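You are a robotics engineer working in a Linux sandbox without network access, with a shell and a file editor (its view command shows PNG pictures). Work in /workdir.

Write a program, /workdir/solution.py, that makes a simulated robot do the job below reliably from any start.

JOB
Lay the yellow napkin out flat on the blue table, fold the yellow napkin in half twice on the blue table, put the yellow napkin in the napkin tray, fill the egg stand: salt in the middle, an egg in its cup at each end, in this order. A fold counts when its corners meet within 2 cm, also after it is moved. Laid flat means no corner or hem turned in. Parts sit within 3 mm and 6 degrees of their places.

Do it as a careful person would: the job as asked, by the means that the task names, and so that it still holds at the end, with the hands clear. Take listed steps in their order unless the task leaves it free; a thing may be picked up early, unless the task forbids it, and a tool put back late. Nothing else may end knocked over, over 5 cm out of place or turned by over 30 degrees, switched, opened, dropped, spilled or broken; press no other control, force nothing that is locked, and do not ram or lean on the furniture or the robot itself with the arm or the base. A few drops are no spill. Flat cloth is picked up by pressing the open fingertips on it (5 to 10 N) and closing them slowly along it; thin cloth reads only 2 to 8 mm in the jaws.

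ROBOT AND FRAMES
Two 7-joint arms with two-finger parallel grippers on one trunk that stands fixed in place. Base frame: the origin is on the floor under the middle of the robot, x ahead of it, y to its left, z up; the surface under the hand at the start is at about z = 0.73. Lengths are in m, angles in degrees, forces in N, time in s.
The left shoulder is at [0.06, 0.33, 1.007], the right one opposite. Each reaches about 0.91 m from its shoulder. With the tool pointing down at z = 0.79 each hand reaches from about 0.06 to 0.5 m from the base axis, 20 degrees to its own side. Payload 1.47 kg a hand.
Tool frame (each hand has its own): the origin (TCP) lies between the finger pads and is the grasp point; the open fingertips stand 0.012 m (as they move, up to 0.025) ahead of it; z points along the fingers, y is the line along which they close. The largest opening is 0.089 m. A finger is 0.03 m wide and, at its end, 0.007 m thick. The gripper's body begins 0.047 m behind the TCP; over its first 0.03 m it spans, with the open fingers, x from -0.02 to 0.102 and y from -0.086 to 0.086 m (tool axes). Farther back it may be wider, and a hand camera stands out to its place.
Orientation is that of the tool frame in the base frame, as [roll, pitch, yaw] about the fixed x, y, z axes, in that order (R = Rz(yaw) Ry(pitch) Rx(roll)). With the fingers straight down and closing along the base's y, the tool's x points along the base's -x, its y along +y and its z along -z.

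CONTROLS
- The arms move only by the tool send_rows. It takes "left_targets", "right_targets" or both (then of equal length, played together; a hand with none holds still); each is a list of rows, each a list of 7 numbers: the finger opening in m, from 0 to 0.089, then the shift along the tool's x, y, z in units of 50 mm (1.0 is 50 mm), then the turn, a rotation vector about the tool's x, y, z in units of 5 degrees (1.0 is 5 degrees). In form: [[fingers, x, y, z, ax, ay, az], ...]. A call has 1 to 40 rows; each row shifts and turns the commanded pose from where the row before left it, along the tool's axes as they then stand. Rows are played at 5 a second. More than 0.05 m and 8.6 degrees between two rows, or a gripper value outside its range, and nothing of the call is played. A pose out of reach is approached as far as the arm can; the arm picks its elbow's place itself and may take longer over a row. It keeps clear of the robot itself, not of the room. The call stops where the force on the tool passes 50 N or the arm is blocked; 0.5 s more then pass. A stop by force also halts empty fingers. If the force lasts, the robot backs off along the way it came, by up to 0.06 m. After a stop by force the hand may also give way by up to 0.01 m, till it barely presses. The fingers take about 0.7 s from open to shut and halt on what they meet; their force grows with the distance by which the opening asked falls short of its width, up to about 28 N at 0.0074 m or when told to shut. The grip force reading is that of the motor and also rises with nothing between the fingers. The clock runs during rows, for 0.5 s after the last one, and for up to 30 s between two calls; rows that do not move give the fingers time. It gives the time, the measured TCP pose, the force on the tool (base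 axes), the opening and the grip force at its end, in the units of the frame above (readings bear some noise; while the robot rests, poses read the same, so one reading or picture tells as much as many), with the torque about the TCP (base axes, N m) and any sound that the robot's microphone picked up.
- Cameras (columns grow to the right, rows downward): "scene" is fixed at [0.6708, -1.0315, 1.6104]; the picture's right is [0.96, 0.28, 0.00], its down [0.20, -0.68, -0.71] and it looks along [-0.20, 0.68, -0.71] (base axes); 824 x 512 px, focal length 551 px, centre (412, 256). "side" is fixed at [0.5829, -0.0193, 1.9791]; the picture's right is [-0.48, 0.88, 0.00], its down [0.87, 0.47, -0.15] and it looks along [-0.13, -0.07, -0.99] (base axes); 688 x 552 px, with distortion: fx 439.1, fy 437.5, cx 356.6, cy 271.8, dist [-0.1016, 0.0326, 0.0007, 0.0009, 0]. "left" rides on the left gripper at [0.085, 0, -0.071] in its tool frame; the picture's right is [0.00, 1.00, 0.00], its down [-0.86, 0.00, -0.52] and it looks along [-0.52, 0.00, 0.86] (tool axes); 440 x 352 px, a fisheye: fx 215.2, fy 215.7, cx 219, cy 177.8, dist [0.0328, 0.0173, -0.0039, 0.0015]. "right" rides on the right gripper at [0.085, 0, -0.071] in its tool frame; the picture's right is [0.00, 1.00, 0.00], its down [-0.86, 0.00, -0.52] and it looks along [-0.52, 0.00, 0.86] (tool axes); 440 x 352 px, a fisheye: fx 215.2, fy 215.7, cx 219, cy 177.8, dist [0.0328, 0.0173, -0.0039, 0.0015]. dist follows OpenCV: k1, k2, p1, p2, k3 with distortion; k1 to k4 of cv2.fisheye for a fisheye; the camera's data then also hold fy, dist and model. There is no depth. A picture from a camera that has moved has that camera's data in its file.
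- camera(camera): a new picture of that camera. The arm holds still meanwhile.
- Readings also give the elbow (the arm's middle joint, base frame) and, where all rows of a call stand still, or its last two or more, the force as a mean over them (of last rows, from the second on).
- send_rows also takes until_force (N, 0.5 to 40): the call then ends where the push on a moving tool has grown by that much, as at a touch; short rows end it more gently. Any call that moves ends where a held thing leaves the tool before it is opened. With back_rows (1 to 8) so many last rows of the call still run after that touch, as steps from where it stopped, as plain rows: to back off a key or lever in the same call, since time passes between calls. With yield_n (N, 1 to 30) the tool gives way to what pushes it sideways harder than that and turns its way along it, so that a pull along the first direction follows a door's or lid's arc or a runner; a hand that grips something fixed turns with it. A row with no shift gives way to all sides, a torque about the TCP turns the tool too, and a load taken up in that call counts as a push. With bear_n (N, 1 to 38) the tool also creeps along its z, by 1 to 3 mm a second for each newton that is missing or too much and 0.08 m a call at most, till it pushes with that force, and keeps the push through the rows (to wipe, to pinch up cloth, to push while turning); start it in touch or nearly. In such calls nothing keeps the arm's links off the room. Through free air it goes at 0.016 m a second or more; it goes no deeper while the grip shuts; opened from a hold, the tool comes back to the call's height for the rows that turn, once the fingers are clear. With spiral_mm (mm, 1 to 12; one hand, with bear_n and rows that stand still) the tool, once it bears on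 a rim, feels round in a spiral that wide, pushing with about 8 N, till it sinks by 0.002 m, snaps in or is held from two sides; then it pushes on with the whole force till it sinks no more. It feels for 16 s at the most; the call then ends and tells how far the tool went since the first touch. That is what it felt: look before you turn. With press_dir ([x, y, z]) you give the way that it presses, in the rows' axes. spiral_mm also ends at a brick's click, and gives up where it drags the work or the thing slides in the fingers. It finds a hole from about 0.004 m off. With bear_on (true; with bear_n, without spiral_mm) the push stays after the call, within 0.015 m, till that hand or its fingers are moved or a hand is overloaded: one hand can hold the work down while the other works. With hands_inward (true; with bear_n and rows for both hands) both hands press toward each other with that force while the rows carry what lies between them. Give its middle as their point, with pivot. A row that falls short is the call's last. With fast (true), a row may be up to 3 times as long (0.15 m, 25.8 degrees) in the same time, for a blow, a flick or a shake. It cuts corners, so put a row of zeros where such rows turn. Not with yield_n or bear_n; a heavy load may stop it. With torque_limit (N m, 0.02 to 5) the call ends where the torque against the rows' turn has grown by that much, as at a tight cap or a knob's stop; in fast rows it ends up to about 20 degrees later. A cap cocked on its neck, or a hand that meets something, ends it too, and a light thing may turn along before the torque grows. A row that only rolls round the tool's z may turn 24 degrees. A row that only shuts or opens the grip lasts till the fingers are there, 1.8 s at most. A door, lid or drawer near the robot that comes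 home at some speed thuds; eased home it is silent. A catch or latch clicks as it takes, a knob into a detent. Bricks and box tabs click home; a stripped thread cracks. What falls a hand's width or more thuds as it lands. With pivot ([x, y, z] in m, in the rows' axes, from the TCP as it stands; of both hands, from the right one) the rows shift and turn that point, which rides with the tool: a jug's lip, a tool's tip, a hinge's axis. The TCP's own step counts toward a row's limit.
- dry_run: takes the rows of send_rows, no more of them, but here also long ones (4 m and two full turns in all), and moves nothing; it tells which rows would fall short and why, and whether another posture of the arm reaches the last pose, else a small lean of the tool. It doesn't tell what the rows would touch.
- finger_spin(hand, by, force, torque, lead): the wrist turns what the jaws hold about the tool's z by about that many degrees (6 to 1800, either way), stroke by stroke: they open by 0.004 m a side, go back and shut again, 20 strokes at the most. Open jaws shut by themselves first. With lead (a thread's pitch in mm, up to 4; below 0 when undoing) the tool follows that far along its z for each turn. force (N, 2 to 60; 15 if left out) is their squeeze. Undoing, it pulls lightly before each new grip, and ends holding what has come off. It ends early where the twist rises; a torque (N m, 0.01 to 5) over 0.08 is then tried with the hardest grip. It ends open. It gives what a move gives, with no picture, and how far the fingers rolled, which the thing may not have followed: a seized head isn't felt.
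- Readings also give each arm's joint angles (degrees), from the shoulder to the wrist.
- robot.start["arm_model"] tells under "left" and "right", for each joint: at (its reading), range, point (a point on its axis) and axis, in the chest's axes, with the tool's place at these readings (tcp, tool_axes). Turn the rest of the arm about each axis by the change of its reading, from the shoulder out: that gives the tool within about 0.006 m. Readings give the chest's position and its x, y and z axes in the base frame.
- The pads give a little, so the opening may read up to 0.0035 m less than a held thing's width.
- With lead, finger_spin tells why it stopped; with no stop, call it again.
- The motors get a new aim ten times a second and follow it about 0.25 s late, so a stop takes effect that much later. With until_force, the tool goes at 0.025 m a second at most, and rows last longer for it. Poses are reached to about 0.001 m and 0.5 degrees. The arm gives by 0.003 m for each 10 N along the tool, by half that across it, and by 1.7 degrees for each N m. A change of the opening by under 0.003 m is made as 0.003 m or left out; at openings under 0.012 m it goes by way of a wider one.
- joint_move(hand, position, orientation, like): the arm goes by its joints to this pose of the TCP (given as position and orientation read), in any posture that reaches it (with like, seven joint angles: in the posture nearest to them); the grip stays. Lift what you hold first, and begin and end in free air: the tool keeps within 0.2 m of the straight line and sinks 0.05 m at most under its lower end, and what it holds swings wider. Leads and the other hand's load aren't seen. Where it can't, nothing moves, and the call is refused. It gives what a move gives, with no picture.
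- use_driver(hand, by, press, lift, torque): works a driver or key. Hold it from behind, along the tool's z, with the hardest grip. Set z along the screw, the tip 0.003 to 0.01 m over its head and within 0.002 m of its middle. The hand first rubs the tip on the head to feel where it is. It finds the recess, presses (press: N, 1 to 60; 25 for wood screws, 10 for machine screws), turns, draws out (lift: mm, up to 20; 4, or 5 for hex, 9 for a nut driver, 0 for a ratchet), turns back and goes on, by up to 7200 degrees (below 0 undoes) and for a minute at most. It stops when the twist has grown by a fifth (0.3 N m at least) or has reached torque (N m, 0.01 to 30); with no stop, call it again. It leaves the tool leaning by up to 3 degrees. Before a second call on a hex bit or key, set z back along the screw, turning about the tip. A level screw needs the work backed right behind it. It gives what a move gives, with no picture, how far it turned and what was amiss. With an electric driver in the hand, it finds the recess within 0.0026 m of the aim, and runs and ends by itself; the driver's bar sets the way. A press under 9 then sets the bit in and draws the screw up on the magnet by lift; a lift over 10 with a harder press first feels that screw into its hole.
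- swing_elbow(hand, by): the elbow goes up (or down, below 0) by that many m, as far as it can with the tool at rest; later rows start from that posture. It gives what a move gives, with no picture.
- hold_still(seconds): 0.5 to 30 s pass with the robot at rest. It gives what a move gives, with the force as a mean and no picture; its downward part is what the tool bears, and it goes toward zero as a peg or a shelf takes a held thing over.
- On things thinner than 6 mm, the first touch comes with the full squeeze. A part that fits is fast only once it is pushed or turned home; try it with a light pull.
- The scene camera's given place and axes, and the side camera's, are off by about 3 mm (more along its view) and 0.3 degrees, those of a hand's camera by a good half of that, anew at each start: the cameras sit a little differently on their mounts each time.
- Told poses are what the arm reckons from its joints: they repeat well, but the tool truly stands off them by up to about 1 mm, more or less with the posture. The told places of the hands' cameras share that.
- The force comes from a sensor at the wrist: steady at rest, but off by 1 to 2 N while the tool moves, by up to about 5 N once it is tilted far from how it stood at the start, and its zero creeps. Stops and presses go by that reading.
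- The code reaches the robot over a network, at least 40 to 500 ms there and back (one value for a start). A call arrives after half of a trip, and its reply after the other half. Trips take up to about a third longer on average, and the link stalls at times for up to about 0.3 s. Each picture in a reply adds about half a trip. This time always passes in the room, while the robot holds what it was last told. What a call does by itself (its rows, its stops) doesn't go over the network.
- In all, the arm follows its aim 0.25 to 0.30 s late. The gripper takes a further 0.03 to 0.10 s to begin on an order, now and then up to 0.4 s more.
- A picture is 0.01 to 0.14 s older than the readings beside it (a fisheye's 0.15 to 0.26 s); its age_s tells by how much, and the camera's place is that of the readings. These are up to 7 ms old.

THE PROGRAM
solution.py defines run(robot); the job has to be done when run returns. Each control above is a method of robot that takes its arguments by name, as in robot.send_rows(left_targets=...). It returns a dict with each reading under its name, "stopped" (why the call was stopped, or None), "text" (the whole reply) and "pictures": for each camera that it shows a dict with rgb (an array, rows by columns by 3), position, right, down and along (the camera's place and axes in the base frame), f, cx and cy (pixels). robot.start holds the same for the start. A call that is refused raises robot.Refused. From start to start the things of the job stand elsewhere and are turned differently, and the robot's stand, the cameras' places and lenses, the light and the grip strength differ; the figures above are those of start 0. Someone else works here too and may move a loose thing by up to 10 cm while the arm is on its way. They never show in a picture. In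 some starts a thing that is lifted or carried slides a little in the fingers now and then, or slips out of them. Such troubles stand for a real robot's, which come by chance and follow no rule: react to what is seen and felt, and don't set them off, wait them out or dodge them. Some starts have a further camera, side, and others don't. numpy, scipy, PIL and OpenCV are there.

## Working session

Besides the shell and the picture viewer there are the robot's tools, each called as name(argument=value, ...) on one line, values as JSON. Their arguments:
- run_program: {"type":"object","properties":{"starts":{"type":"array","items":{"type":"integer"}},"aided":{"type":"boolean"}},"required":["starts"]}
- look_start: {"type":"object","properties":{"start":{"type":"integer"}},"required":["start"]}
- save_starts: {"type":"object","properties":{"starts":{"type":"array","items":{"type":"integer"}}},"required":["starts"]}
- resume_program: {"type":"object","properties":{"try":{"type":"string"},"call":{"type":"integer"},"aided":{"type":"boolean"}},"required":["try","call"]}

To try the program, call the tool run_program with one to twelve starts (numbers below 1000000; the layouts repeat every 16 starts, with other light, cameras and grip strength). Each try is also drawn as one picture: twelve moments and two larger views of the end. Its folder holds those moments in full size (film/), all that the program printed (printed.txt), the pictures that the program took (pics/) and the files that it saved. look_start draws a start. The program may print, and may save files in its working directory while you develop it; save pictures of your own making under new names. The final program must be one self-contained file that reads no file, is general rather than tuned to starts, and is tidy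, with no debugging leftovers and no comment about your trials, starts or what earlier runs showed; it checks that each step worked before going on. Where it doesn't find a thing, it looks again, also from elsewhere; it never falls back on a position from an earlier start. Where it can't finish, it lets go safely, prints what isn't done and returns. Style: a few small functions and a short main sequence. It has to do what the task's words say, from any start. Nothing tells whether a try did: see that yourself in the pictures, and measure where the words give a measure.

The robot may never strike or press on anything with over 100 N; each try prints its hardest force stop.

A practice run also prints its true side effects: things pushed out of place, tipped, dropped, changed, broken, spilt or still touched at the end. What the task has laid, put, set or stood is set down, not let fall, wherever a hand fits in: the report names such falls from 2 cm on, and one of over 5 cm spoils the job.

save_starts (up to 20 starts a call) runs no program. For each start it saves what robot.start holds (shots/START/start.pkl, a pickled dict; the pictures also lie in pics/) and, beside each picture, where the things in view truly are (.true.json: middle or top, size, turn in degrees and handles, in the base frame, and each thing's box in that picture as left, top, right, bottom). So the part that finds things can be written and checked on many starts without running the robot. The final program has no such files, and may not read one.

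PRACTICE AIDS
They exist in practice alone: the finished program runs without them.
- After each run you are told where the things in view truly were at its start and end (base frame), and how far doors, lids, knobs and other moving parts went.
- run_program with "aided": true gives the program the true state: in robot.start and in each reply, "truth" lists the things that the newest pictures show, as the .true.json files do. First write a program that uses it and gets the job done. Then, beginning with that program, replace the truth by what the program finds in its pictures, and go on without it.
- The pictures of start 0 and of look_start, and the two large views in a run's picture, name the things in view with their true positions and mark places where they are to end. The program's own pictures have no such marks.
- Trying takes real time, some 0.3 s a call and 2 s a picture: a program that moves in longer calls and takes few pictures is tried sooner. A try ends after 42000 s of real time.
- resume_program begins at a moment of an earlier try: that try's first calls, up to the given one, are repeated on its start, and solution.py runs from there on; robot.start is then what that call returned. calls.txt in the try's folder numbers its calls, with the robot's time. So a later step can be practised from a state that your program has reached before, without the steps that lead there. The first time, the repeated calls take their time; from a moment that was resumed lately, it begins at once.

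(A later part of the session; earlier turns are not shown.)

```bash
cd /workdir; cat src/c_vision.py src/d_things.py
```

```text
# ---------------------------------------------------------------- pictures

def project(pic, points):
    """Pixel (column, row) of base-frame points in a hand camera's fisheye picture."""
    v = np.asarray(points, float) - pic['position']
    x, y, z = v @ pic['right'], v @ pic['down'], v @ pic['along']
    r = np.maximum(np.hypot(x, y), 1e-9)
    angle = np.arctan2(r, z)
    scale = angle * np.polyval([*pic['dist'][::-1], 1], angle ** 2) / r
    return np.stack([pic['cx'] + pic['f'] * scale * x, pic['cy'] + pic['fy'] * scale * y], -1) - 0.5


def log_colours(pic):
    r, g, b = np.log(cv2.GaussianBlur(pic['rgb'].astype(np.float32), (0, 0), 0.6) + 4).transpose(2, 0, 1)
    return np.dstack([r - g, g - b, g])


def table_hue(pic):
    """Redness and yellowness of the table, the bluest wide surface in a picture from well above it."""
    upper = log_colours(pic)[:210, 60:380].reshape(-1, 3)
    upper = upper[upper[:, 2] > np.log(55), :2]
    return np.median(upper[upper.sum(1) < np.percentile(upper.sum(1), 10) + 0.15], 0)


def tints(pic):
    """Per pixel, against the table's blue: redness, yellowness and brightness (log ratios)."""
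    colours = log_colours(pic)
    upper = colours[:210, 60:380].reshape(-1, 3)
    off = np.abs(upper[:, :2] - pic['hue']).sum(1) + (upper[:, 2] < np.log(55))
    return colours - np.r_[pic['hue'], np.median(upper[off <= max(0.08, np.percentile(off, 3)), 2])].astype(np.float32)


class Overhead:
    """A picture laid onto a level plane: rows run along x, columns along y."""

    def __init__(self, pic, centre, half, z=TABLE, cell=0.001):
        self.cell, self.origin, self.z, self.lens = cell, np.asarray(centre[:2]) - half, z, pic['position']
        count = np.round(2 * np.broadcast_to(half, 2) / cell).astype(int)
        self.xy = self.origin + cell * np.moveaxis(np.indices(count), 0, -1)
        self.uv = project(pic, np.dstack([self.xy, np.full(count, z)])).astype(np.float32)
        self.red, self.yellow, self.light = cv2.remap(tints(pic), self.uv, None, cv2.INTER_LINEAR,
                                                      borderValue=(0, 0, -9)).transpose(2, 0, 1)

    def sample(self, image, xy):
        return ndimage.map_coordinates(image, np.moveaxis((xy - self.origin) / self.cell, -1, 0), order=1)

    def silhouette(self, points):
        """The polygon, counterclockwise, that a convex body covers in this view."""
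        rays = points - self.lens
        flat = (self.lens + rays * (self.z - self.lens[2]) / rays[:, 2:])[:, :2]
        return flat[cv2.convexHull(flat.astype(np.float32), returnPoints=False)[:, 0]]

    def covered(self, polygon, margin=0.0):
        mask = np.zeros(self.red.shape, np.uint8)
        cv2.fillPoly(mask, [np.round((polygon - self.origin) / self.cell).astype(np.int32)[:, ::-1]], 1)
        return morph(mask, cv2.MORPH_DILATE, round(margin / self.cell))


def disc(radius):
    return cv2.getStructuringElement(cv2.MORPH_ELLIPSE, (2 * radius + 1,) * 2)


def morph(mask, operation, radius):
    return cv2.morphologyEx(mask.astype(np.uint8), operation, disc(radius)) > 0


def napkin_mask(view):
    yellow = morph((view.yellow > 0.42) & (view.yellow > 1.6 * view.red) & (view.light > -1.2), cv2.MORPH_OPEN, 2)
    wood = morph((view.red > 0.33) & (view.yellow < 1.35 * view.red), cv2.MORPH_OPEN, 4)
    pale = (view.red + view.yellow > 0.25) & (view.light > -0.7) & ~morph(wood, cv2.MORPH_DILATE, 3)
    rim = view.red + view.yellow > 0.45 * cv2.dilate(view.red + view.yellow, disc(3))
    mask = morph(yellow | (pale & rim & morph(yellow, cv2.MORPH_DILATE, 16)), cv2.MORPH_CLOSE, 2)
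    labels, count = ndimage.label(morph(mask, cv2.MORPH_OPEN, 1))
    if count == 0:
        return mask
    return ndimage.binary_fill_holes(labels == 1 + np.argmax(ndimage.sum(yellow, labels, range(1, count + 1))))


def trace(view, mask):
    """The mask's outline in the base frame, counterclockwise, a point every millimetre."""
    ring = max(cv2.findContours(mask.astype(np.uint8), cv2.RETR_EXTERNAL, cv2.CHAIN_APPROX_NONE)[0], key=len)
    ring = ndimage.gaussian_filter1d(view.origin + view.cell * ring[:, 0, ::-1], 1.2, axis=0, mode='wrap')
    ring = ring if cv2.contourArea(ring.astype(np.float32), True) > 0 else ring[::-1]
    return resample(ring)


def resample(polygon, count=None):
    """Evenly spaced points round a polygon: so many, or one every millimetre."""
    closed = np.r_[polygon, polygon[:1]]
    way = np.r_[0, np.cumsum(np.linalg.norm(np.diff(closed, axis=0), axis=1))]
    stops = np.linspace(0, way[-1], count or max(3, round(way[-1] / 0.001)), endpoint=False)
    return np.stack([np.interp(stops, way, closed[:, k]) for k in (0, 1)], 1)


def cross(a, b):
    return a[..., 0] * b[..., 1] - a[..., 1] * b[..., 0]

# ---------------------------------------------------------------- finding the rigid things

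BLOCKS = {'tray': (0.245, 0.245, 0.028), 'stand': (0.192, 0.068, 0.02), 'holder': (0.128, 0.056, 0.02)}
PROFILES = {                                              # (radius, height) from the foot up
    'cup': [(0.018, 0), (0.018, 0.008), (0.009, 0.014), (0.009, 0.019), (0.019, 0.026), (0.0235, 0.035), (0.025, 0.047)],
    'salt': [(0.014, 0), (0.0155, 0.002), (0.0155, 0.048), (0.011, 0.052), (0.011, 0.061)],
    'egg': [(0.021 * np.sin(t) * (1 + 0.1 * np.cos(t)), 0.028 * (1 - np.cos(t))) for t in np.linspace(0, np.pi, 21)]}
RADIUS = {'cup': 0.025, 'egg': 0.021, 'salt': 0.0155}
WIDEST = {'cup': 0.047, 'egg': 0.028, 'salt': 0.049}      # height of the outline that is seen from above
WAIST = {'cup': 0.045, 'egg': 0.025, 'salt': 0.038}       # where the pads take a thing
LYING_TILT = {'cup': 80, 'egg': 92, 'salt': 90}
SEATS = {('holder', 'egg'): TABLE + 0.004, ('stand', 'salt'): TABLE + 0.0105,
         ('stand', 'cup'): TABLE + 0.0105, ('stand', 'egg'): TABLE + 0.035}
CIRCLE = np.array([heading(a) for a in range(0, 360, 4)])


def box(centre, size, yaw):
    a, b = heading(yaw) * size[0] / 2, heading(yaw + 90) * size[1] / 2
    return np.asarray(centre[:2]) + np.array([a + b, b - a, -a - b, a - b])


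BODIES = {**{kind: np.array([at(r * way, z) for r, z in rings for way in CIRCLE[::3]]) for kind, rings in PROFILES.items()},
          **{kind: np.array([at(p, z) for p in box((0, 0), size, 0) for z in (0, size[2])]) for kind, size in BLOCKS.items()}}


def height(kind):
    return BODIES[kind][:, 2].max()


class Thing:
    """A thing's kind and the place of its waist. A lying thing's yaw is the way in which its top lies."""

    def __init__(self, kind, xy, yaw=0.0, foot=TABLE, lying=False):
        self.kind, self.xy, self.yaw, self.foot, self.lying = kind, np.array(xy, float), yaw, foot, lying

    def axes(self):
        return turn(UP, self.yaw) @ turn((0, 1, 0), LYING_TILT[self.kind] if self.lying else 0)

    def waist(self):
        return at(self.xy, self.foot + (RADIUS[self.kind] if self.lying else WAIST.get(self.kind, 0)))

    def body(self):
        return (BODIES[self.kind] - UP * WAIST.get(self.kind, 0)) @ self.axes().T + self.waist()

    def top(self):
        return self.foot + (2 * RADIUS[self.kind] if self.lying else height(self.kind))

    def gap(self, points):
        """Distance of points on the table from this thing."""
        if self.kind in BLOCKS:
            return gap(box(self.xy, BLOCKS[self.kind], self.yaw), points)
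        if self.lying:
            middle = self.xy + heading(self.yaw) * (height(self.kind) / 2 - WAIST[self.kind])
            return gap(box(middle, (height(self.kind), 2 * RADIUS[self.kind]), self.yaw), points)
        return np.linalg.norm(points - self.xy, axis=-1) - RADIUS[self.kind]


def gap(polygon, points):
    """Distance of points from a convex counterclockwise polygon; below 0 inside it."""
    edges = np.roll(polygon, -1, 0) - polygon
    offsets = np.asarray(points)[..., None, :] - polygon
    share = np.clip((offsets * edges).sum(-1) / (edges ** 2).sum(-1), 0, 1)
    distance = np.linalg.norm(offsets - share[..., None] * edges, axis=-1).min(-1)
    return np.where((cross(edges, offsets) > 0).all(-1), -distance, distance)


def ramp(value, low, high):
    return np.clip((value - low) / (high - low), 0, 1)


def likeness(view, kind):
    """How much each place in the view has this kind's colour, from 0 to 1."""
    red, yellow, light = view.red, view.yellow, view.light
    brown = ramp(red, 0.1, 0.35) * ramp(yellow - 1.35 * red, 0.25, 0.05)
    pale = ramp(light, -0.55, -0.25) * ramp(red, 0.38, 0.28) * ramp(yellow, 0.45, 0.33)

    def with_gloss(blue):
        shine = cv2.morphologyEx(light, cv2.MORPH_TOPHAT, disc(5))
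        return np.maximum(blue, ramp(shine, 0.15, 0.35) * ramp(red, 0.3, 0.2) * cv2.dilate(blue, disc(7)))
    return {'tray': lambda: brown * ramp(light, -1.6, -1.1) * ramp(yellow - red, -0.15, 0),
            'stand': lambda: brown * ramp(light, -0.1, -0.45),
            'egg': lambda: ramp(red, 0.2, 0.36) * ramp(yellow - red, 0.22, 0.1) * ramp(light, -0.65, -0.35),
            'holder': lambda: ramp(yellow, 0.04, 0.17) * ramp(light, -1.1, -0.8) * ramp(yellow - red, 0.25, 0.15),
            'salt': lambda: pale * ramp(red + yellow, 0.05, 0.2),
            'cup': lambda: with_gloss(ramp(-yellow, 0.03, 0.2) * ramp(light, -2.2, -1.7) * ramp(light, 0.1, -0.2))}[kind]()


def spot(view, colour, kind, allowed):
    """How well a patch of this colour has the kind's size and shape at best, and the thing at that place in the view."""
    shrink = lambda image: cv2.resize(image.astype(np.float32), None, fx=0.25, fy=0.25, interpolation=cv2.INTER_AREA)
    xy, colour, allowed = shrink(view.xy), shrink(colour), shrink(allowed) > 0.5
    half = int(max(BLOCKS.get(kind, [0.05])) * 0.71 / (4 * view.cell)) + 4
    offsets = 4 * view.cell * (np.moveaxis(np.indices((2 * half + 1,) * 2), 0, -1) - half)
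    choices = []
    for yaw in range(0, {'tray': 90, 'stand': 180, 'holder': 180}.get(kind, 1), 5):
        distance = Thing(kind, (0, 0), yaw).gap(offsets)
        inside, around = distance < 0, (distance > 0.006) & (distance < 0.016)
        score = allowed * cv2.filter2D(colour, -1, inside / inside.sum() - 0.6 * around / around.sum(), borderType=cv2.BORDER_CONSTANT)
        choices.append((score.max(), Thing(kind, xy.reshape(-1, 2)[score.argmax()], yaw)))
    return best(choices)


def climb(merit, start, steps):
    """The highest merit near these values, and the values that give it."""
    count = len(start)
    result = optimize.minimize(lambda v: -merit(start + v * steps), np.zeros(count), method='Nelder-Mead', options=dict(
        initial_simplex=np.r_[np.zeros((1, count)), np.eye(count)] - 0.25, xatol=0.03, fatol=1e-3))
    return -result.fun, start + result.x * steps


def normals(ring):
    along = np.roll(ring, -1, 0) - np.roll(ring, 1, 0)
    return along[:, ::-1] * [1, -1] / np.linalg.norm(along, axis=1, keepdims=True)


def refine(view, colour, thing):
    """The thing shifted and turned till its silhouette lies on the colour's border, with the contrast there."""
    def placed(pose):
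        return Thing(thing.kind, pose[:2], pose[2], thing.foot, thing.lying)

    def contrast(pose):
        ring = resample(view.silhouette(placed(pose).body()), 120)
        steps = normals(ring) * depth * np.array([0.3, 0.65, 1])[:, None, None]
        return np.mean(view.sample(colour, ring - steps) - view.sample(colour, ring + steps))
    pose = np.r_[thing.xy, thing.yaw]
    for depth in (0.009, 0.003):
        merit, pose = climb(contrast, pose, depth * np.array([0.5, 0.5, 400]))
    return merit, placed(pose)


def settle(view, colour, rough, others):
    """Turns a place in the view into one on the table, or in a hole of the holder or the stand."""
    def standing_on(foot):
        shift = (view.lens[:2] - rough.xy) * (foot + 0.6 * height(rough.kind) - view.z) / (view.lens[2] - view.z)
        return Thing(rough.kind, rough.xy + shift, rough.yaw, foot)
    seats = [(hole, SEATS[block.kind, rough.kind]) for block in others if (block.kind, rough.kind) in SEATS for hole in holes(block)]
    foot = next((foot for hole, foot in seats if np.linalg.norm(standing_on(foot).xy - hole) < 0.018), TABLE)
    return refine(view, colour, standing_on(foot))[1]


def holes(block):
    return [block.xy + offset * heading(block.yaw % 180) for offset in {'holder': (-0.037, 0.037), 'stand': (0, -0.064, 0.064)}[block.kind]]


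def find(view, kinds, allowed, known=()):
    """Finds these kinds one after the other, each in what the earlier ones leave unexplained."""
    found = list(known)
    napkin = morph(napkin_mask(view), cv2.MORPH_DILATE, 3)
    for kind in kinds:
        colour = likeness(view, kind) * ~napkin
        rest = colour.copy()
        for other in found:
            if (other.kind, kind) not in SEATS and not ({kind, other.kind} == {'egg', 'cup'} and other.foot > TABLE):
                rest[view.covered(view.silhouette(other.body()), 0.003)] = 0
        match, thing = spot(view, rest, kind, allowed)
        if match > (0.2 if kind == 'stand' else 0.3):
            found.append(settle(view, rest if kind == 'salt' else colour, thing, found))
    return found[len(known):]


def colour_planes(view):
    return np.stack([2 * view.red, 2 * view.yellow, view.light])


def fit_outline(view, ring, pose):
    """Lays a closed outline onto the view's edges; gives how much of it lies on them, and its x, y and yaw."""
    ring, outward = ring @ [1, 1j], normals(ring) @ [1, 1j]
    grid = np.mgrid[-1:1:13j, -1:1:13j, -1:1:7j].reshape(3, -1).T
    for blur, reach, swing in ((0.002, 0.014, 45), (0.001, 0.004, 12), (0.0007, 0.0015, 4)):
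        size = blur / view.cell
        slopes = sum(way * size * ndimage.gaussian_filter(colour_planes(view), (0, size, size), order) for way, order in ((1, (0, 1, 0)), (1j, (0, 0, 1))))
        slopes *= ~morph(view.light < -3.5, cv2.MORPH_DILATE, round(3 * size) + 3)
        poses = pose + grid * (reach, reach, swing)
        spin = np.exp(1j * np.radians(poses[:, 2:]))
        cells = np.round(((poses[:, :2] - view.origin) @ [[1], [1j]] + spin * ring) / view.cell)
        across = (slopes[:, cells.real.astype(int), cells.imag.astype(int)] / (spin * outward)).real
        merit = np.tanh(np.linalg.norm(across, axis=0) / 0.14).mean(1)
        pose = poses[merit.argmax()]
    return merit.max(), pose


def fit_circle(pic, xy, z, radius):
    """How clearly a level circle shows near this place, and its centre."""
    view = Overhead(pic, xy, 0.06, z, 0.0005)
    merit, pose = fit_outline(view, radius * CIRCLE, np.r_[xy, 0])
    rings = (radius + np.arange(-0.004, 0.003, 0.0005))[:, None, None] * CIRCLE
    sharpness = lambda centre: sum((np.diff(view.sample(plane, centre + rings).mean(1)) ** 2).sum() for plane in colour_planes(view))
    return merit, climb(sharpness, pose[:2], 0.0015)[1]


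def fit_from_above(pic, rough, floor):
    """The thing fitted closely, standing where it was seen or lying on this floor, with the merit of the fit."""
    kind, lowered = rough.kind, height(rough.kind) / 2 - WAIST[rough.kind]
    merit, centre = fit_circle(pic, rough.xy, rough.foot + WIDEST[kind], RADIUS[kind])
    choices = [(merit + 0.06, Thing(kind, centre, foot=rough.foot))]
    view = Overhead(pic, rough.xy, 0.06, floor + RADIUS[kind] + 0.002, 0.0005)
    side = np.array(PROFILES[kind])[:, ::-1] - (height(kind) / 2, 0)
    for yaw in range(0, 360, 90):
        merit, pose = fit_outline(view, resample(np.r_[side * (1, -1), side[::-1]], 90), np.r_[rough.xy, yaw])
        choices.append((merit, Thing(kind, pose[:2] - lowered * heading(pose[2]), pose[2], floor, lying=True)))
    return best(choices)


def table_edges(pic):
    """The x of the table's front edge and the y of its left edge."""
    view = Overhead(pic, (0.5, 0.1), np.array([0.35, 0.5]), cell=0.002)
    blue = morph((np.abs(view.red + view.yellow) < 0.16) & (view.light > -0.8), cv2.MORPH_OPEN, 7)
    blue |= morph(napkin_mask(view), cv2.MORPH_DILATE, 1)
    labels, count = ndimage.label(blue)
    if count == 0:
        raise Failed('the blue table is not in view')
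    table = labels == np.bincount(labels[blue]).argmax()
    front = np.percentile(table.argmax(0)[table.any(0)], 40)
    left = np.percentile((table.shape[1] - 1 - table[:, ::-1].argmax(1))[table.any(1)], 80)
    return view.origin + view.cell * np.array([front, left])
```

```bash
cd /workdir; cat src/e_place.py dev/z_stand.py
```

```text
# ---------------------------------------------------------------- the table and what stands on it

SMALL = ['stand', 'holder', 'egg', 'egg', 'cup', 'cup', 'salt']
CLEAR = 0.865                                             # TCP height that passes over everything


def eye(xy, height, yaw):
    """The pose from which a hand's camera sees a place clear of its own fingers."""
    return at(xy + heading(yaw) * (0.085 - 0.27 * height), TABLE + height - 0.071), down(yaw), OPEN


class Table:
    """The table's front and left edges, and the rigid things on it."""

    def __init__(self, arms):
        arms.travel({h: ((0.33, 0.27 * SIDE[h], 1.08), down(0), OPEN) for h in HANDS})
        self.front, self.left = table_edges(arms.picture('left'))
        self.things = []
        self.survey(arms, {'left': SMALL, 'right': ['tray']})

    def spot(self, from_front, from_left):
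        return np.array([self.front + from_front, self.left - from_left])

    def all(self, kind):
        return [t for t in self.things if t.kind == kind]

    def one(self, kind):
        return self.all(kind)[0]

    def on_top(self, xy):
        return (xy[..., 0] > self.front - 0.005) & (xy[..., 0] < self.front + 0.55) & (np.abs(self.left - 0.51 - xy[..., 1]) < 0.5)

    def survey(self, arms, wanted):
        """Finds the kinds wanted of each hand's camera, from further places if need be."""
        middles = {'left': self.spot(0.18, 0.23), 'right': self.spot(0.23, 0.76)}
        for shift, yaw in (((0, 0), 0), ((0.02, 0), 90), ((-0.04, 0.08), 45), ((0.04, 0.14), 135)):
            arms.travel({h: eye(middles[h] + np.multiply(shift, (1, -SIDE[h])), 0.4, yaw * SIDE[h]) for h in wanted})
            for hand, kinds in wanted.items():
                view = Overhead(arms.picture(hand), middles[hand], 0.34)
                self.things = [t for t in self.things if t.kind not in kinds]
                self.things += find(view, kinds, self.on_top(view.xy), self.things)
            wanted = {h: kinds for h, kinds in wanted.items() if any(len(self.all(k)) < kinds.count(k) for k in kinds)}
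            if not wanted:
                return
        raise Failed('not everything was found on the table')

    def room(self, xy, skip=None):
        """Free table around these places."""
        return np.min([t.gap(xy) for t in self.things if t is not skip], 0)

    def leeway(self, points, skip=()):
        """How near these points in space come to the things, or to the cabinet at the table's left end."""
        beside = lambda t: np.abs(t.gap(points[:, :2]) + 0.003) - 0.003 if t.kind == 'tray' else t.gap(points[:, :2])
        gaps = [np.maximum(beside(t), points[:, 2] - t.top()) for t in self.things if t not in skip]
        return np.min([*gaps, np.maximum(self.left - points[:, 1], points[:, 2] - 0.9)])

    def floor(self, xy, margin, skip=()):
        """The height of what lies under these places, or within the margin of them."""
        return np.max([np.where(t.gap(xy) < margin, t.top(), TABLE) for t in self.things if t not in skip], 0)


class Patch:
    """A square of table for the napkin, with its own axes: away from the robot, and to the left."""

    def __init__(self, centre, yaw):
        self.centre, self.yaw = np.asarray(centre), yaw
        self.away, self.left = heading(yaw), heading(yaw + 90)
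        self.corners = box(centre, (CLOTH, CLOTH), yaw)

    def point(self, away, left):
        return self.centre + away * self.away + left * self.left


def choose_patch(table):
    """The best place for the open napkin between the things that have to stay."""
    centres = table.spot(0, 0) + np.mgrid[0.175:0.28:0.01, -0.58:-0.36:0.005].reshape(2, -1).T
    fixed = np.concatenate([resample(box(t.xy, BLOCKS[t.kind], t.yaw), 40) for t in table.things if t.kind in BLOCKS])
    loose = np.array([t.xy for t in table.things if t.kind not in BLOCKS])
    choices = []
    for yaw in range(-16, 17, 4):
        outside = lambda points: np.abs((points - centres[:, None]) @ np.c_[heading(yaw), heading(yaw + 90)]).max(-1) - CLOTH / 2
        depth = box((0, 0), (CLOTH, CLOTH), yaw)[:, 0].max()
        room, edge = outside(fixed).min(1), centres[:, 0] - depth - table.front
        merit = (np.minimum(room, 0.02) + 0.2 * np.minimum(room, 0.05) + np.minimum(edge, 0.02) - 0.0002 * abs(yaw)
                 - 0.002 * (outside(loose) < 0.06).sum(1) - 0.15 * np.maximum(0, centres[:, 0] + depth - 0.68))
        choices.append((merit.max(), Patch(centres[merit.argmax()], yaw)))
    return best(choices)[1]


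# ---------------------------------------------------------------- moving cups, eggs and salt

DEPTH = {'cup': 0.009, 'egg': 0.018, 'salt': 0.017}       # of a thing's waist ahead of the TCP
SQUEEZE = 0.006
RIMS = {'salt': (TABLE + 0.02, 0.0165), 'cup': (TABLE + 0.02, 0.019), 'egg': (TABLE + 0.0575, 0.025)}     # of what takes each
PROBES = np.array([(0, 0, 0), (1.6, 0, 0), (-1.6, 0, 0), (0, 1.4, 0), (0, -1.4, 0), (3.2, 0, 0), (-3.2, 0, 0)]) / 1000


def rise(arms):
    return {'left': (at(arms.position('left'), max(CLEAR, arms.position('left')[2])),)}


def look_down(arms, xy, yaw=180):
    """A picture from the left camera, right above this place."""
    p = at(xy + 0.085 * heading(yaw), CLEAR)
    arms.travel(rise(arms), {'left': (p, reaching('left', p, yaw), 0.02)}, {})
    return arms.picture('left')


def find_rim(arms, table, kind, index, yaw=180):
    """The middle of the hole or cup in the stand that is to take this kind; looks for the stand anew if it is not there."""
    for attempt in range(3):
        stand = table.one('stand')
        hole = holes(stand)[index]
        merit, centre = fit_circle(look_down(arms, hole, yaw), hole, *RIMS[kind])
        log('rim', kind, index, merit, (centre - hole) * 1000)
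        if merit > 0.68:
            stand.xy += centre - hole
            return centre
        table.survey(arms, {'left': SMALL})
    raise Failed(f'the place for the {kind} in the egg stand is not to be seen')


def calibrate(arms, table):
    """Finds how the left camera sits on its mount: its error turns with the hand, the stand does not."""
    first, second = (find_rim(arms, table, 'salt', 0, yaw) for yaw in (90, 270))
    if np.linalg.norm(second - first) < 0.014:
        arms.lens_offset['left'] += down(90).T @ at(second - first, 0) / 2
    log('lens', arms.lens_offset['left'] * 1000)


def locate(arms, table, thing):
    """Fits a thing closely from right above it, following it if it has moved; False if it is not seen."""
    others = [t for t in table.things if t is not thing]
    for attempt in range(4):
        aim, pic = thing.xy, look_down(arms, thing.xy)
        view = Overhead(pic, aim, 0.2, thing.waist()[2])
        rough = find(view, [thing.kind], table.on_top(view.xy) & (np.linalg.norm(view.xy - aim, axis=-1) < 0.15), others)
        if not rough:
            return False
        merit, found = fit_from_above(pic, rough[0], table.floor(rough[0].xy, 0, [t for t in table.things if t.kind in RADIUS]))
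        note_things(arms, view, [found], merit)
        vars(thing).update(vars(found))
        if np.linalg.norm(thing.xy - aim) < 0.009:
            return merit > 0.5
    return False


def still_there(arms, thing):
    view = Overhead(arms.picture('left'), thing.xy, 0.09, thing.waist()[2])
    contrast, seen = refine(view, likeness(view, thing.kind), thing)
    log('still', contrast, (seen.xy - thing.xy) * 1000)
    return contrast > 0.15 and np.linalg.norm(seen.xy - thing.xy) < 0.008


def grasp_pose(thing, yaw, lean=0):
    """The left hand's pose for a thing, leaning over its top by so much if it lies."""
    axes = reaching('left', thing.waist() + UP * 0.02, yaw) @ turn((0, 1, 0), -lean)
    return thing.waist() + axes @ (0.006 * (lean > 0 and thing.kind == 'egg'), 0, -DEPTH[thing.kind]), axes


def grasp_yaw(table, thing, skip=None):
    """The yaw at which the left hand has the most room at a thing."""
    beneath = [t for t in table.things if t is skip or t.gap(thing.xy) < 0]

    def merit(yaw):
        p, axes = grasp_pose(thing, yaw)
        return min(0.02, table.leeway(hand_points(p, axes, 2 * RADIUS[thing.kind] + 0.022), beneath)) - 0.05 * abs(axes[2, 1]) - 2e-5 * abs(yaw - 135)
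    return max([yaw for yaw in thing.yaw % 180 + np.array([0, 180]) if yaw < 325] if thing.lying else range(30, 271, 15), key=merit)


class Hold:
    """A thing in the left hand, and the hand's pose in that thing's own axes."""

    def __init__(self, arms, thing):
        hand = arms.axes('left')
        offset = hand.T @ (arms.position('left') - thing.waist()) * (1, 0, 1)
        self.arms, self.thing, self.axes = arms, thing, thing.axes().T @ hand
        self.offset, self.body = self.axes @ offset, (thing.body() - thing.waist()) @ hand - offset

    def pose(self, goal):
        return goal.waist() + goal.axes() @ self.offset, goal.axes() @ self.axes

    def firm(self):
        return abs(self.arms.width('left') - 2 * RADIUS[self.thing.kind]) < SQUEEZE - 0.0017


def release(arms, thing):
    """Lets a thing slide out of the fingers before they open wide and rise."""
    arms.move({'left': (None, None, arms.width('left') + 0.003), 'rows': 2}, {'rows': 4},
              {'left': (None, None, 2 * RADIUS[thing.kind] + 0.015)}, {'rows': 2},
              {'left': (arms.position('left') + UP * 0.03,), 'step': 0.015}, rise(arms))


def hover(arms, thing, p, axes):
    arms.move({'left': (at(p, CLEAR), axes)},
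              {'left': (at(p, max(0.82, thing.top() + 0.035)), None, 2 * RADIUS[thing.kind] + 0.022)}, {'rows': 2})


def grasp(arms, thing, p, axes):
    """Comes down round a thing and takes it; None if the fingers meet something on the way or do not hold it."""
    arms.move({'left': (p, axes)}, {'rows': 1}, step=0.005, until_force=6)
    if arms.position('left')[2] < p[2] + (0.02 if thing.lying else 0.005):
        arms.move({'left': (None, None, 2 * RADIUS[thing.kind] - SQUEEZE)})
        hold = Hold(arms, thing)
        log('picked', thing.kind, arms.width('left'), arms.state['left_grasp_force'], arms.position('left') - p)
        if hold.firm():
            return hold
    release(arms, thing)


def pick(arms, table, thing, lean=0):
    """Looks closely and takes a thing; None if that fails."""
    for attempt in range(3):
        if not locate(arms, table, thing):
            return None
        yaw = (thing.yaw + 180) % 360 if lean and thing.lying else grasp_yaw(table, thing)
        pose = grasp_pose(thing, yaw, lean * thing.lying)
        hover(arms, thing, *pose)
        if still_there(arms, thing):
            thing.yaw = thing.yaw if thing.lying else yaw
            return grasp(arms, thing, *pose)


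def carry(arms, table, hold, goal):
    """Takes what is held to just above the goal, no higher than the things on the way demand."""
    start, end = (pack('left', *pose, arms.grip['left']) for pose in ((arms.position('left'), arms.axes('left')), hold.pose(goal)))
    poses = [unpack(v) for v in np.linspace(start, end, 6 + int(np.linalg.norm((end - start)[:3]) / 0.02))]
    bodies = [np.r_[p + hold.body @ axes.T, hand_points(p, axes, opening)] for p, axes, opening in poses]
    lifts = [(table.floor(body[:, :2], 0.012, [hold.thing]) + 0.008 - body[:, 2]).max() for body in bodies]
    lifts = ndimage.maximum_filter1d(np.maximum(lifts, 0.008), 3)
    arms.move(*({'left': (p + UP * lift, axes)} for (p, axes, _), lift in zip(poses, lifts)), step=0.025)


def lower(arms, hold, goal, shift):
    """Lowers what is held till it touches; gives how high above the goal that was."""
    p, axes = hold.pose(goal)
    p = p + axes @ shift
    arms.move({'left': (at(p, arms.position('left')[2] + 0.003 * shift.any()), axes)}, {'rows': 1})
    arms.move({'left': (p - UP * 0.012,)}, step=0.0025, until_force=3)
    log('lower', goal.kind, shift * 1000, (arms.position('left') - p) * 1000, arms.width('left'))
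    return arms.position('left')[2] - p[2]


def put(arms, table, hold, goal):
    """Sets down what is held. If it does not go into its hole, after some feeling about, it is set aside instead."""
    snug = goal.foot > TABLE and goal.kind != 'egg'
    slack, high = 0.005 if snug else 0.018, np.inf
    carry(arms, table, hold, goal)
    for shift in PROBES if snug else PROBES[:1]:
        if hold.firm() and high > slack:
            high = lower(arms, hold, goal, shift)
    held = hold.firm()
    if held and goal.foot > TABLE and not -0.006 < high < slack:
        put(arms, table, hold, spare_place(table, hold.thing))
        return False
    if held:
        vars(hold.thing).update(vars(goal))
    release(arms, goal)
    return held


def free_spot(table, merit):
    """The place on the table that the left hand reaches with the most merit."""
    grid = np.mgrid[table.front + 0.04:0.68:0.01, table.left - 0.55:table.left - 0.06:0.01].reshape(2, -1).T
    return grid[np.argmax(merit(grid) + in_reach('left', np.c_[grid, np.full(len(grid), 0.78)], down(0)))]


def spare_place(table, thing, patch=None):
    """Somewhere to leave a thing as it is: a standing egg in its holder, the rest on free table outside the patch."""
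    if thing.kind == 'egg' and not thing.lying:
        hole = max(holes(table.one('holder')), key=lambda xy: min(t.gap(xy) for t in table.all('egg') if t is not thing))
        place = Thing('egg', hole, foot=SEATS['holder', 'egg'])
    else:
        def merit(xy):
            room = np.minimum(table.room(xy, thing), gap(patch.corners, xy) - 0.03 if patch else 1)
            return np.minimum(room, 0.06) - 0.01 * np.linalg.norm(xy - thing.xy, axis=1)
        place = Thing(thing.kind, free_spot(table, merit), thing.yaw, lying=thing.lying)
    if not place.lying:
        place.yaw = grasp_yaw(table, place, thing)
    return place


def clear_patch(arms, table, patch):
    """Sets aside what stands in the napkin's way."""
    for attempt in range(10):
        thing = next((t for t in table.things if t.kind in RADIUS and t.foot == TABLE and gap(patch.corners, t.xy) < 0.06), None)
        if thing is None:
            return
        hold = pick(arms, table, thing)
        if hold:
            put(arms, table, hold, spare_place(table, thing, patch))
        table.survey(arms, {'left': SMALL})
    raise Failed('the table is not clear for the napkin')


def bench(table, thing):
    """A place with room for the hand to lean both ways over a thing that lies with its top away from the robot."""
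    def merit(xy):
        room = np.min([table.room(xy + (x, y), thing) for x in np.linspace(-0.1, 0.1, 5) for y in (-0.04, 0, 0.04)], 0)
        reached = in_reach('left', np.c_[xy + (0.01, 0), np.full(len(xy), 0.77)], down(180) @ turn((0, 1, 0), -30))
        room = np.minimum(room, xy[:, 0] - table.front - 0.04)
        return np.minimum(room, 0.04) - 0.02 * np.linalg.norm(xy - thing.xy, axis=1) + reached * (xy[:, 1] < table.left - 0.11)
    return free_spot(table, merit)


def take_upright(arms, table, thing):
    """Takes a thing so that it can be set upright. One that lies is laid on free table and taken with a leaning hand."""
    hold = pick(arms, table, thing)
    if hold and thing.lying:
        hold = put(arms, table, hold, Thing(thing.kind, bench(table, thing), lying=True)) and pick(arms, table, thing, lean=30)
        if hold and thing.kind != 'egg':
            hold = put(arms, table, hold, Thing(thing.kind, thing.xy)) and pick(arms, table, thing)
    return hold


def sits(arms, kind, rim):
    """Whether a thing of this kind shows at this place in the stand, and whether it sits squarely there."""
    pic, z = look_down(arms, rim), SEATS['stand', kind] + WIDEST[kind]
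    view = Overhead(pic, rim, 0.04, z)
    merit, centre = fit_circle(pic, rim, z, RADIUS[kind])
    there = view.sample(likeness(view, kind), rim + 0.7 * RADIUS[kind] * CIRCLE).mean() > 0.35
    log('sits', kind, there, merit, (centre - rim) * 1000, seated(arms))
    return there, there and merit > 0.8 and np.linalg.norm(centre - rim) < 0.003


def lift_out(arms, table, egg):
    """Takes a leaning egg from its cup, with the fingertips above the rim, and leaves it on free table."""
    p, axes = grasp_pose(egg, egg.yaw)
    hover(arms, egg, p, axes)
    hold = grasp(arms, egg, p + UP * 0.0075, axes)
    if not hold:
        raise Failed('an egg leans in its cup')
    put(arms, table, hold, Thing('egg', bench(table, egg), egg.yaw))


def seat(arms, table, kind, index):
    """Brings a thing of this kind to its place in the stand and looks at whether it sits there."""
    rim, stand = find_rim(arms, table, kind, index), table.one('stand')
    choose = max if index == 2 else min
    thing = choose(table.all(kind), key=lambda t: np.linalg.norm(t.xy - holes(stand)[1]))
    hold = take_upright(arms, table, thing)
    if not hold:
        return False
    put(arms, table, hold, Thing(kind, rim, stand.yaw % 180 - 90 * thing.lying, SEATS['stand', kind]))
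    there, square = sits(arms, kind, rim)
    if there:
        vars(thing).update(vars(Thing(kind, rim, stand.yaw % 180 + 90, SEATS['stand', kind])))
    if there and not square and kind == 'egg':
        lift_out(arms, table, thing)
    return square


def fill_stand(arms, table):
    arms.travel({'right': aside('right', (0, table.left - 0.4))})
    table.survey(arms, {'left': SMALL})
    for kind, index in (('salt', 0), ('cup', 1), ('cup', 2), ('egg', 1), ('egg', 2)):
        for attempt in range(5):
            done = seat(arms, table, kind, index)
            log('SEAT', kind, index, done, seated(arms))
            if done:
                break
            table.survey(arms, {'left': [kind] * SMALL.count(kind)})
        else:
            raise Failed(f'the {kind} is not in its place in the egg stand')


def run(robot):
    arms = Arms(robot)
    ARMS.append(arms)
    try:
        table = Table(arms)
        calibrate(arms, table)
        patch = choose_patch(table)
        clear_patch(arms, table, patch)
        fill_stand(arms, table)
    except Exception:
        import traceback
        log(*traceback.format_exc().split('\n')[-6:])
```

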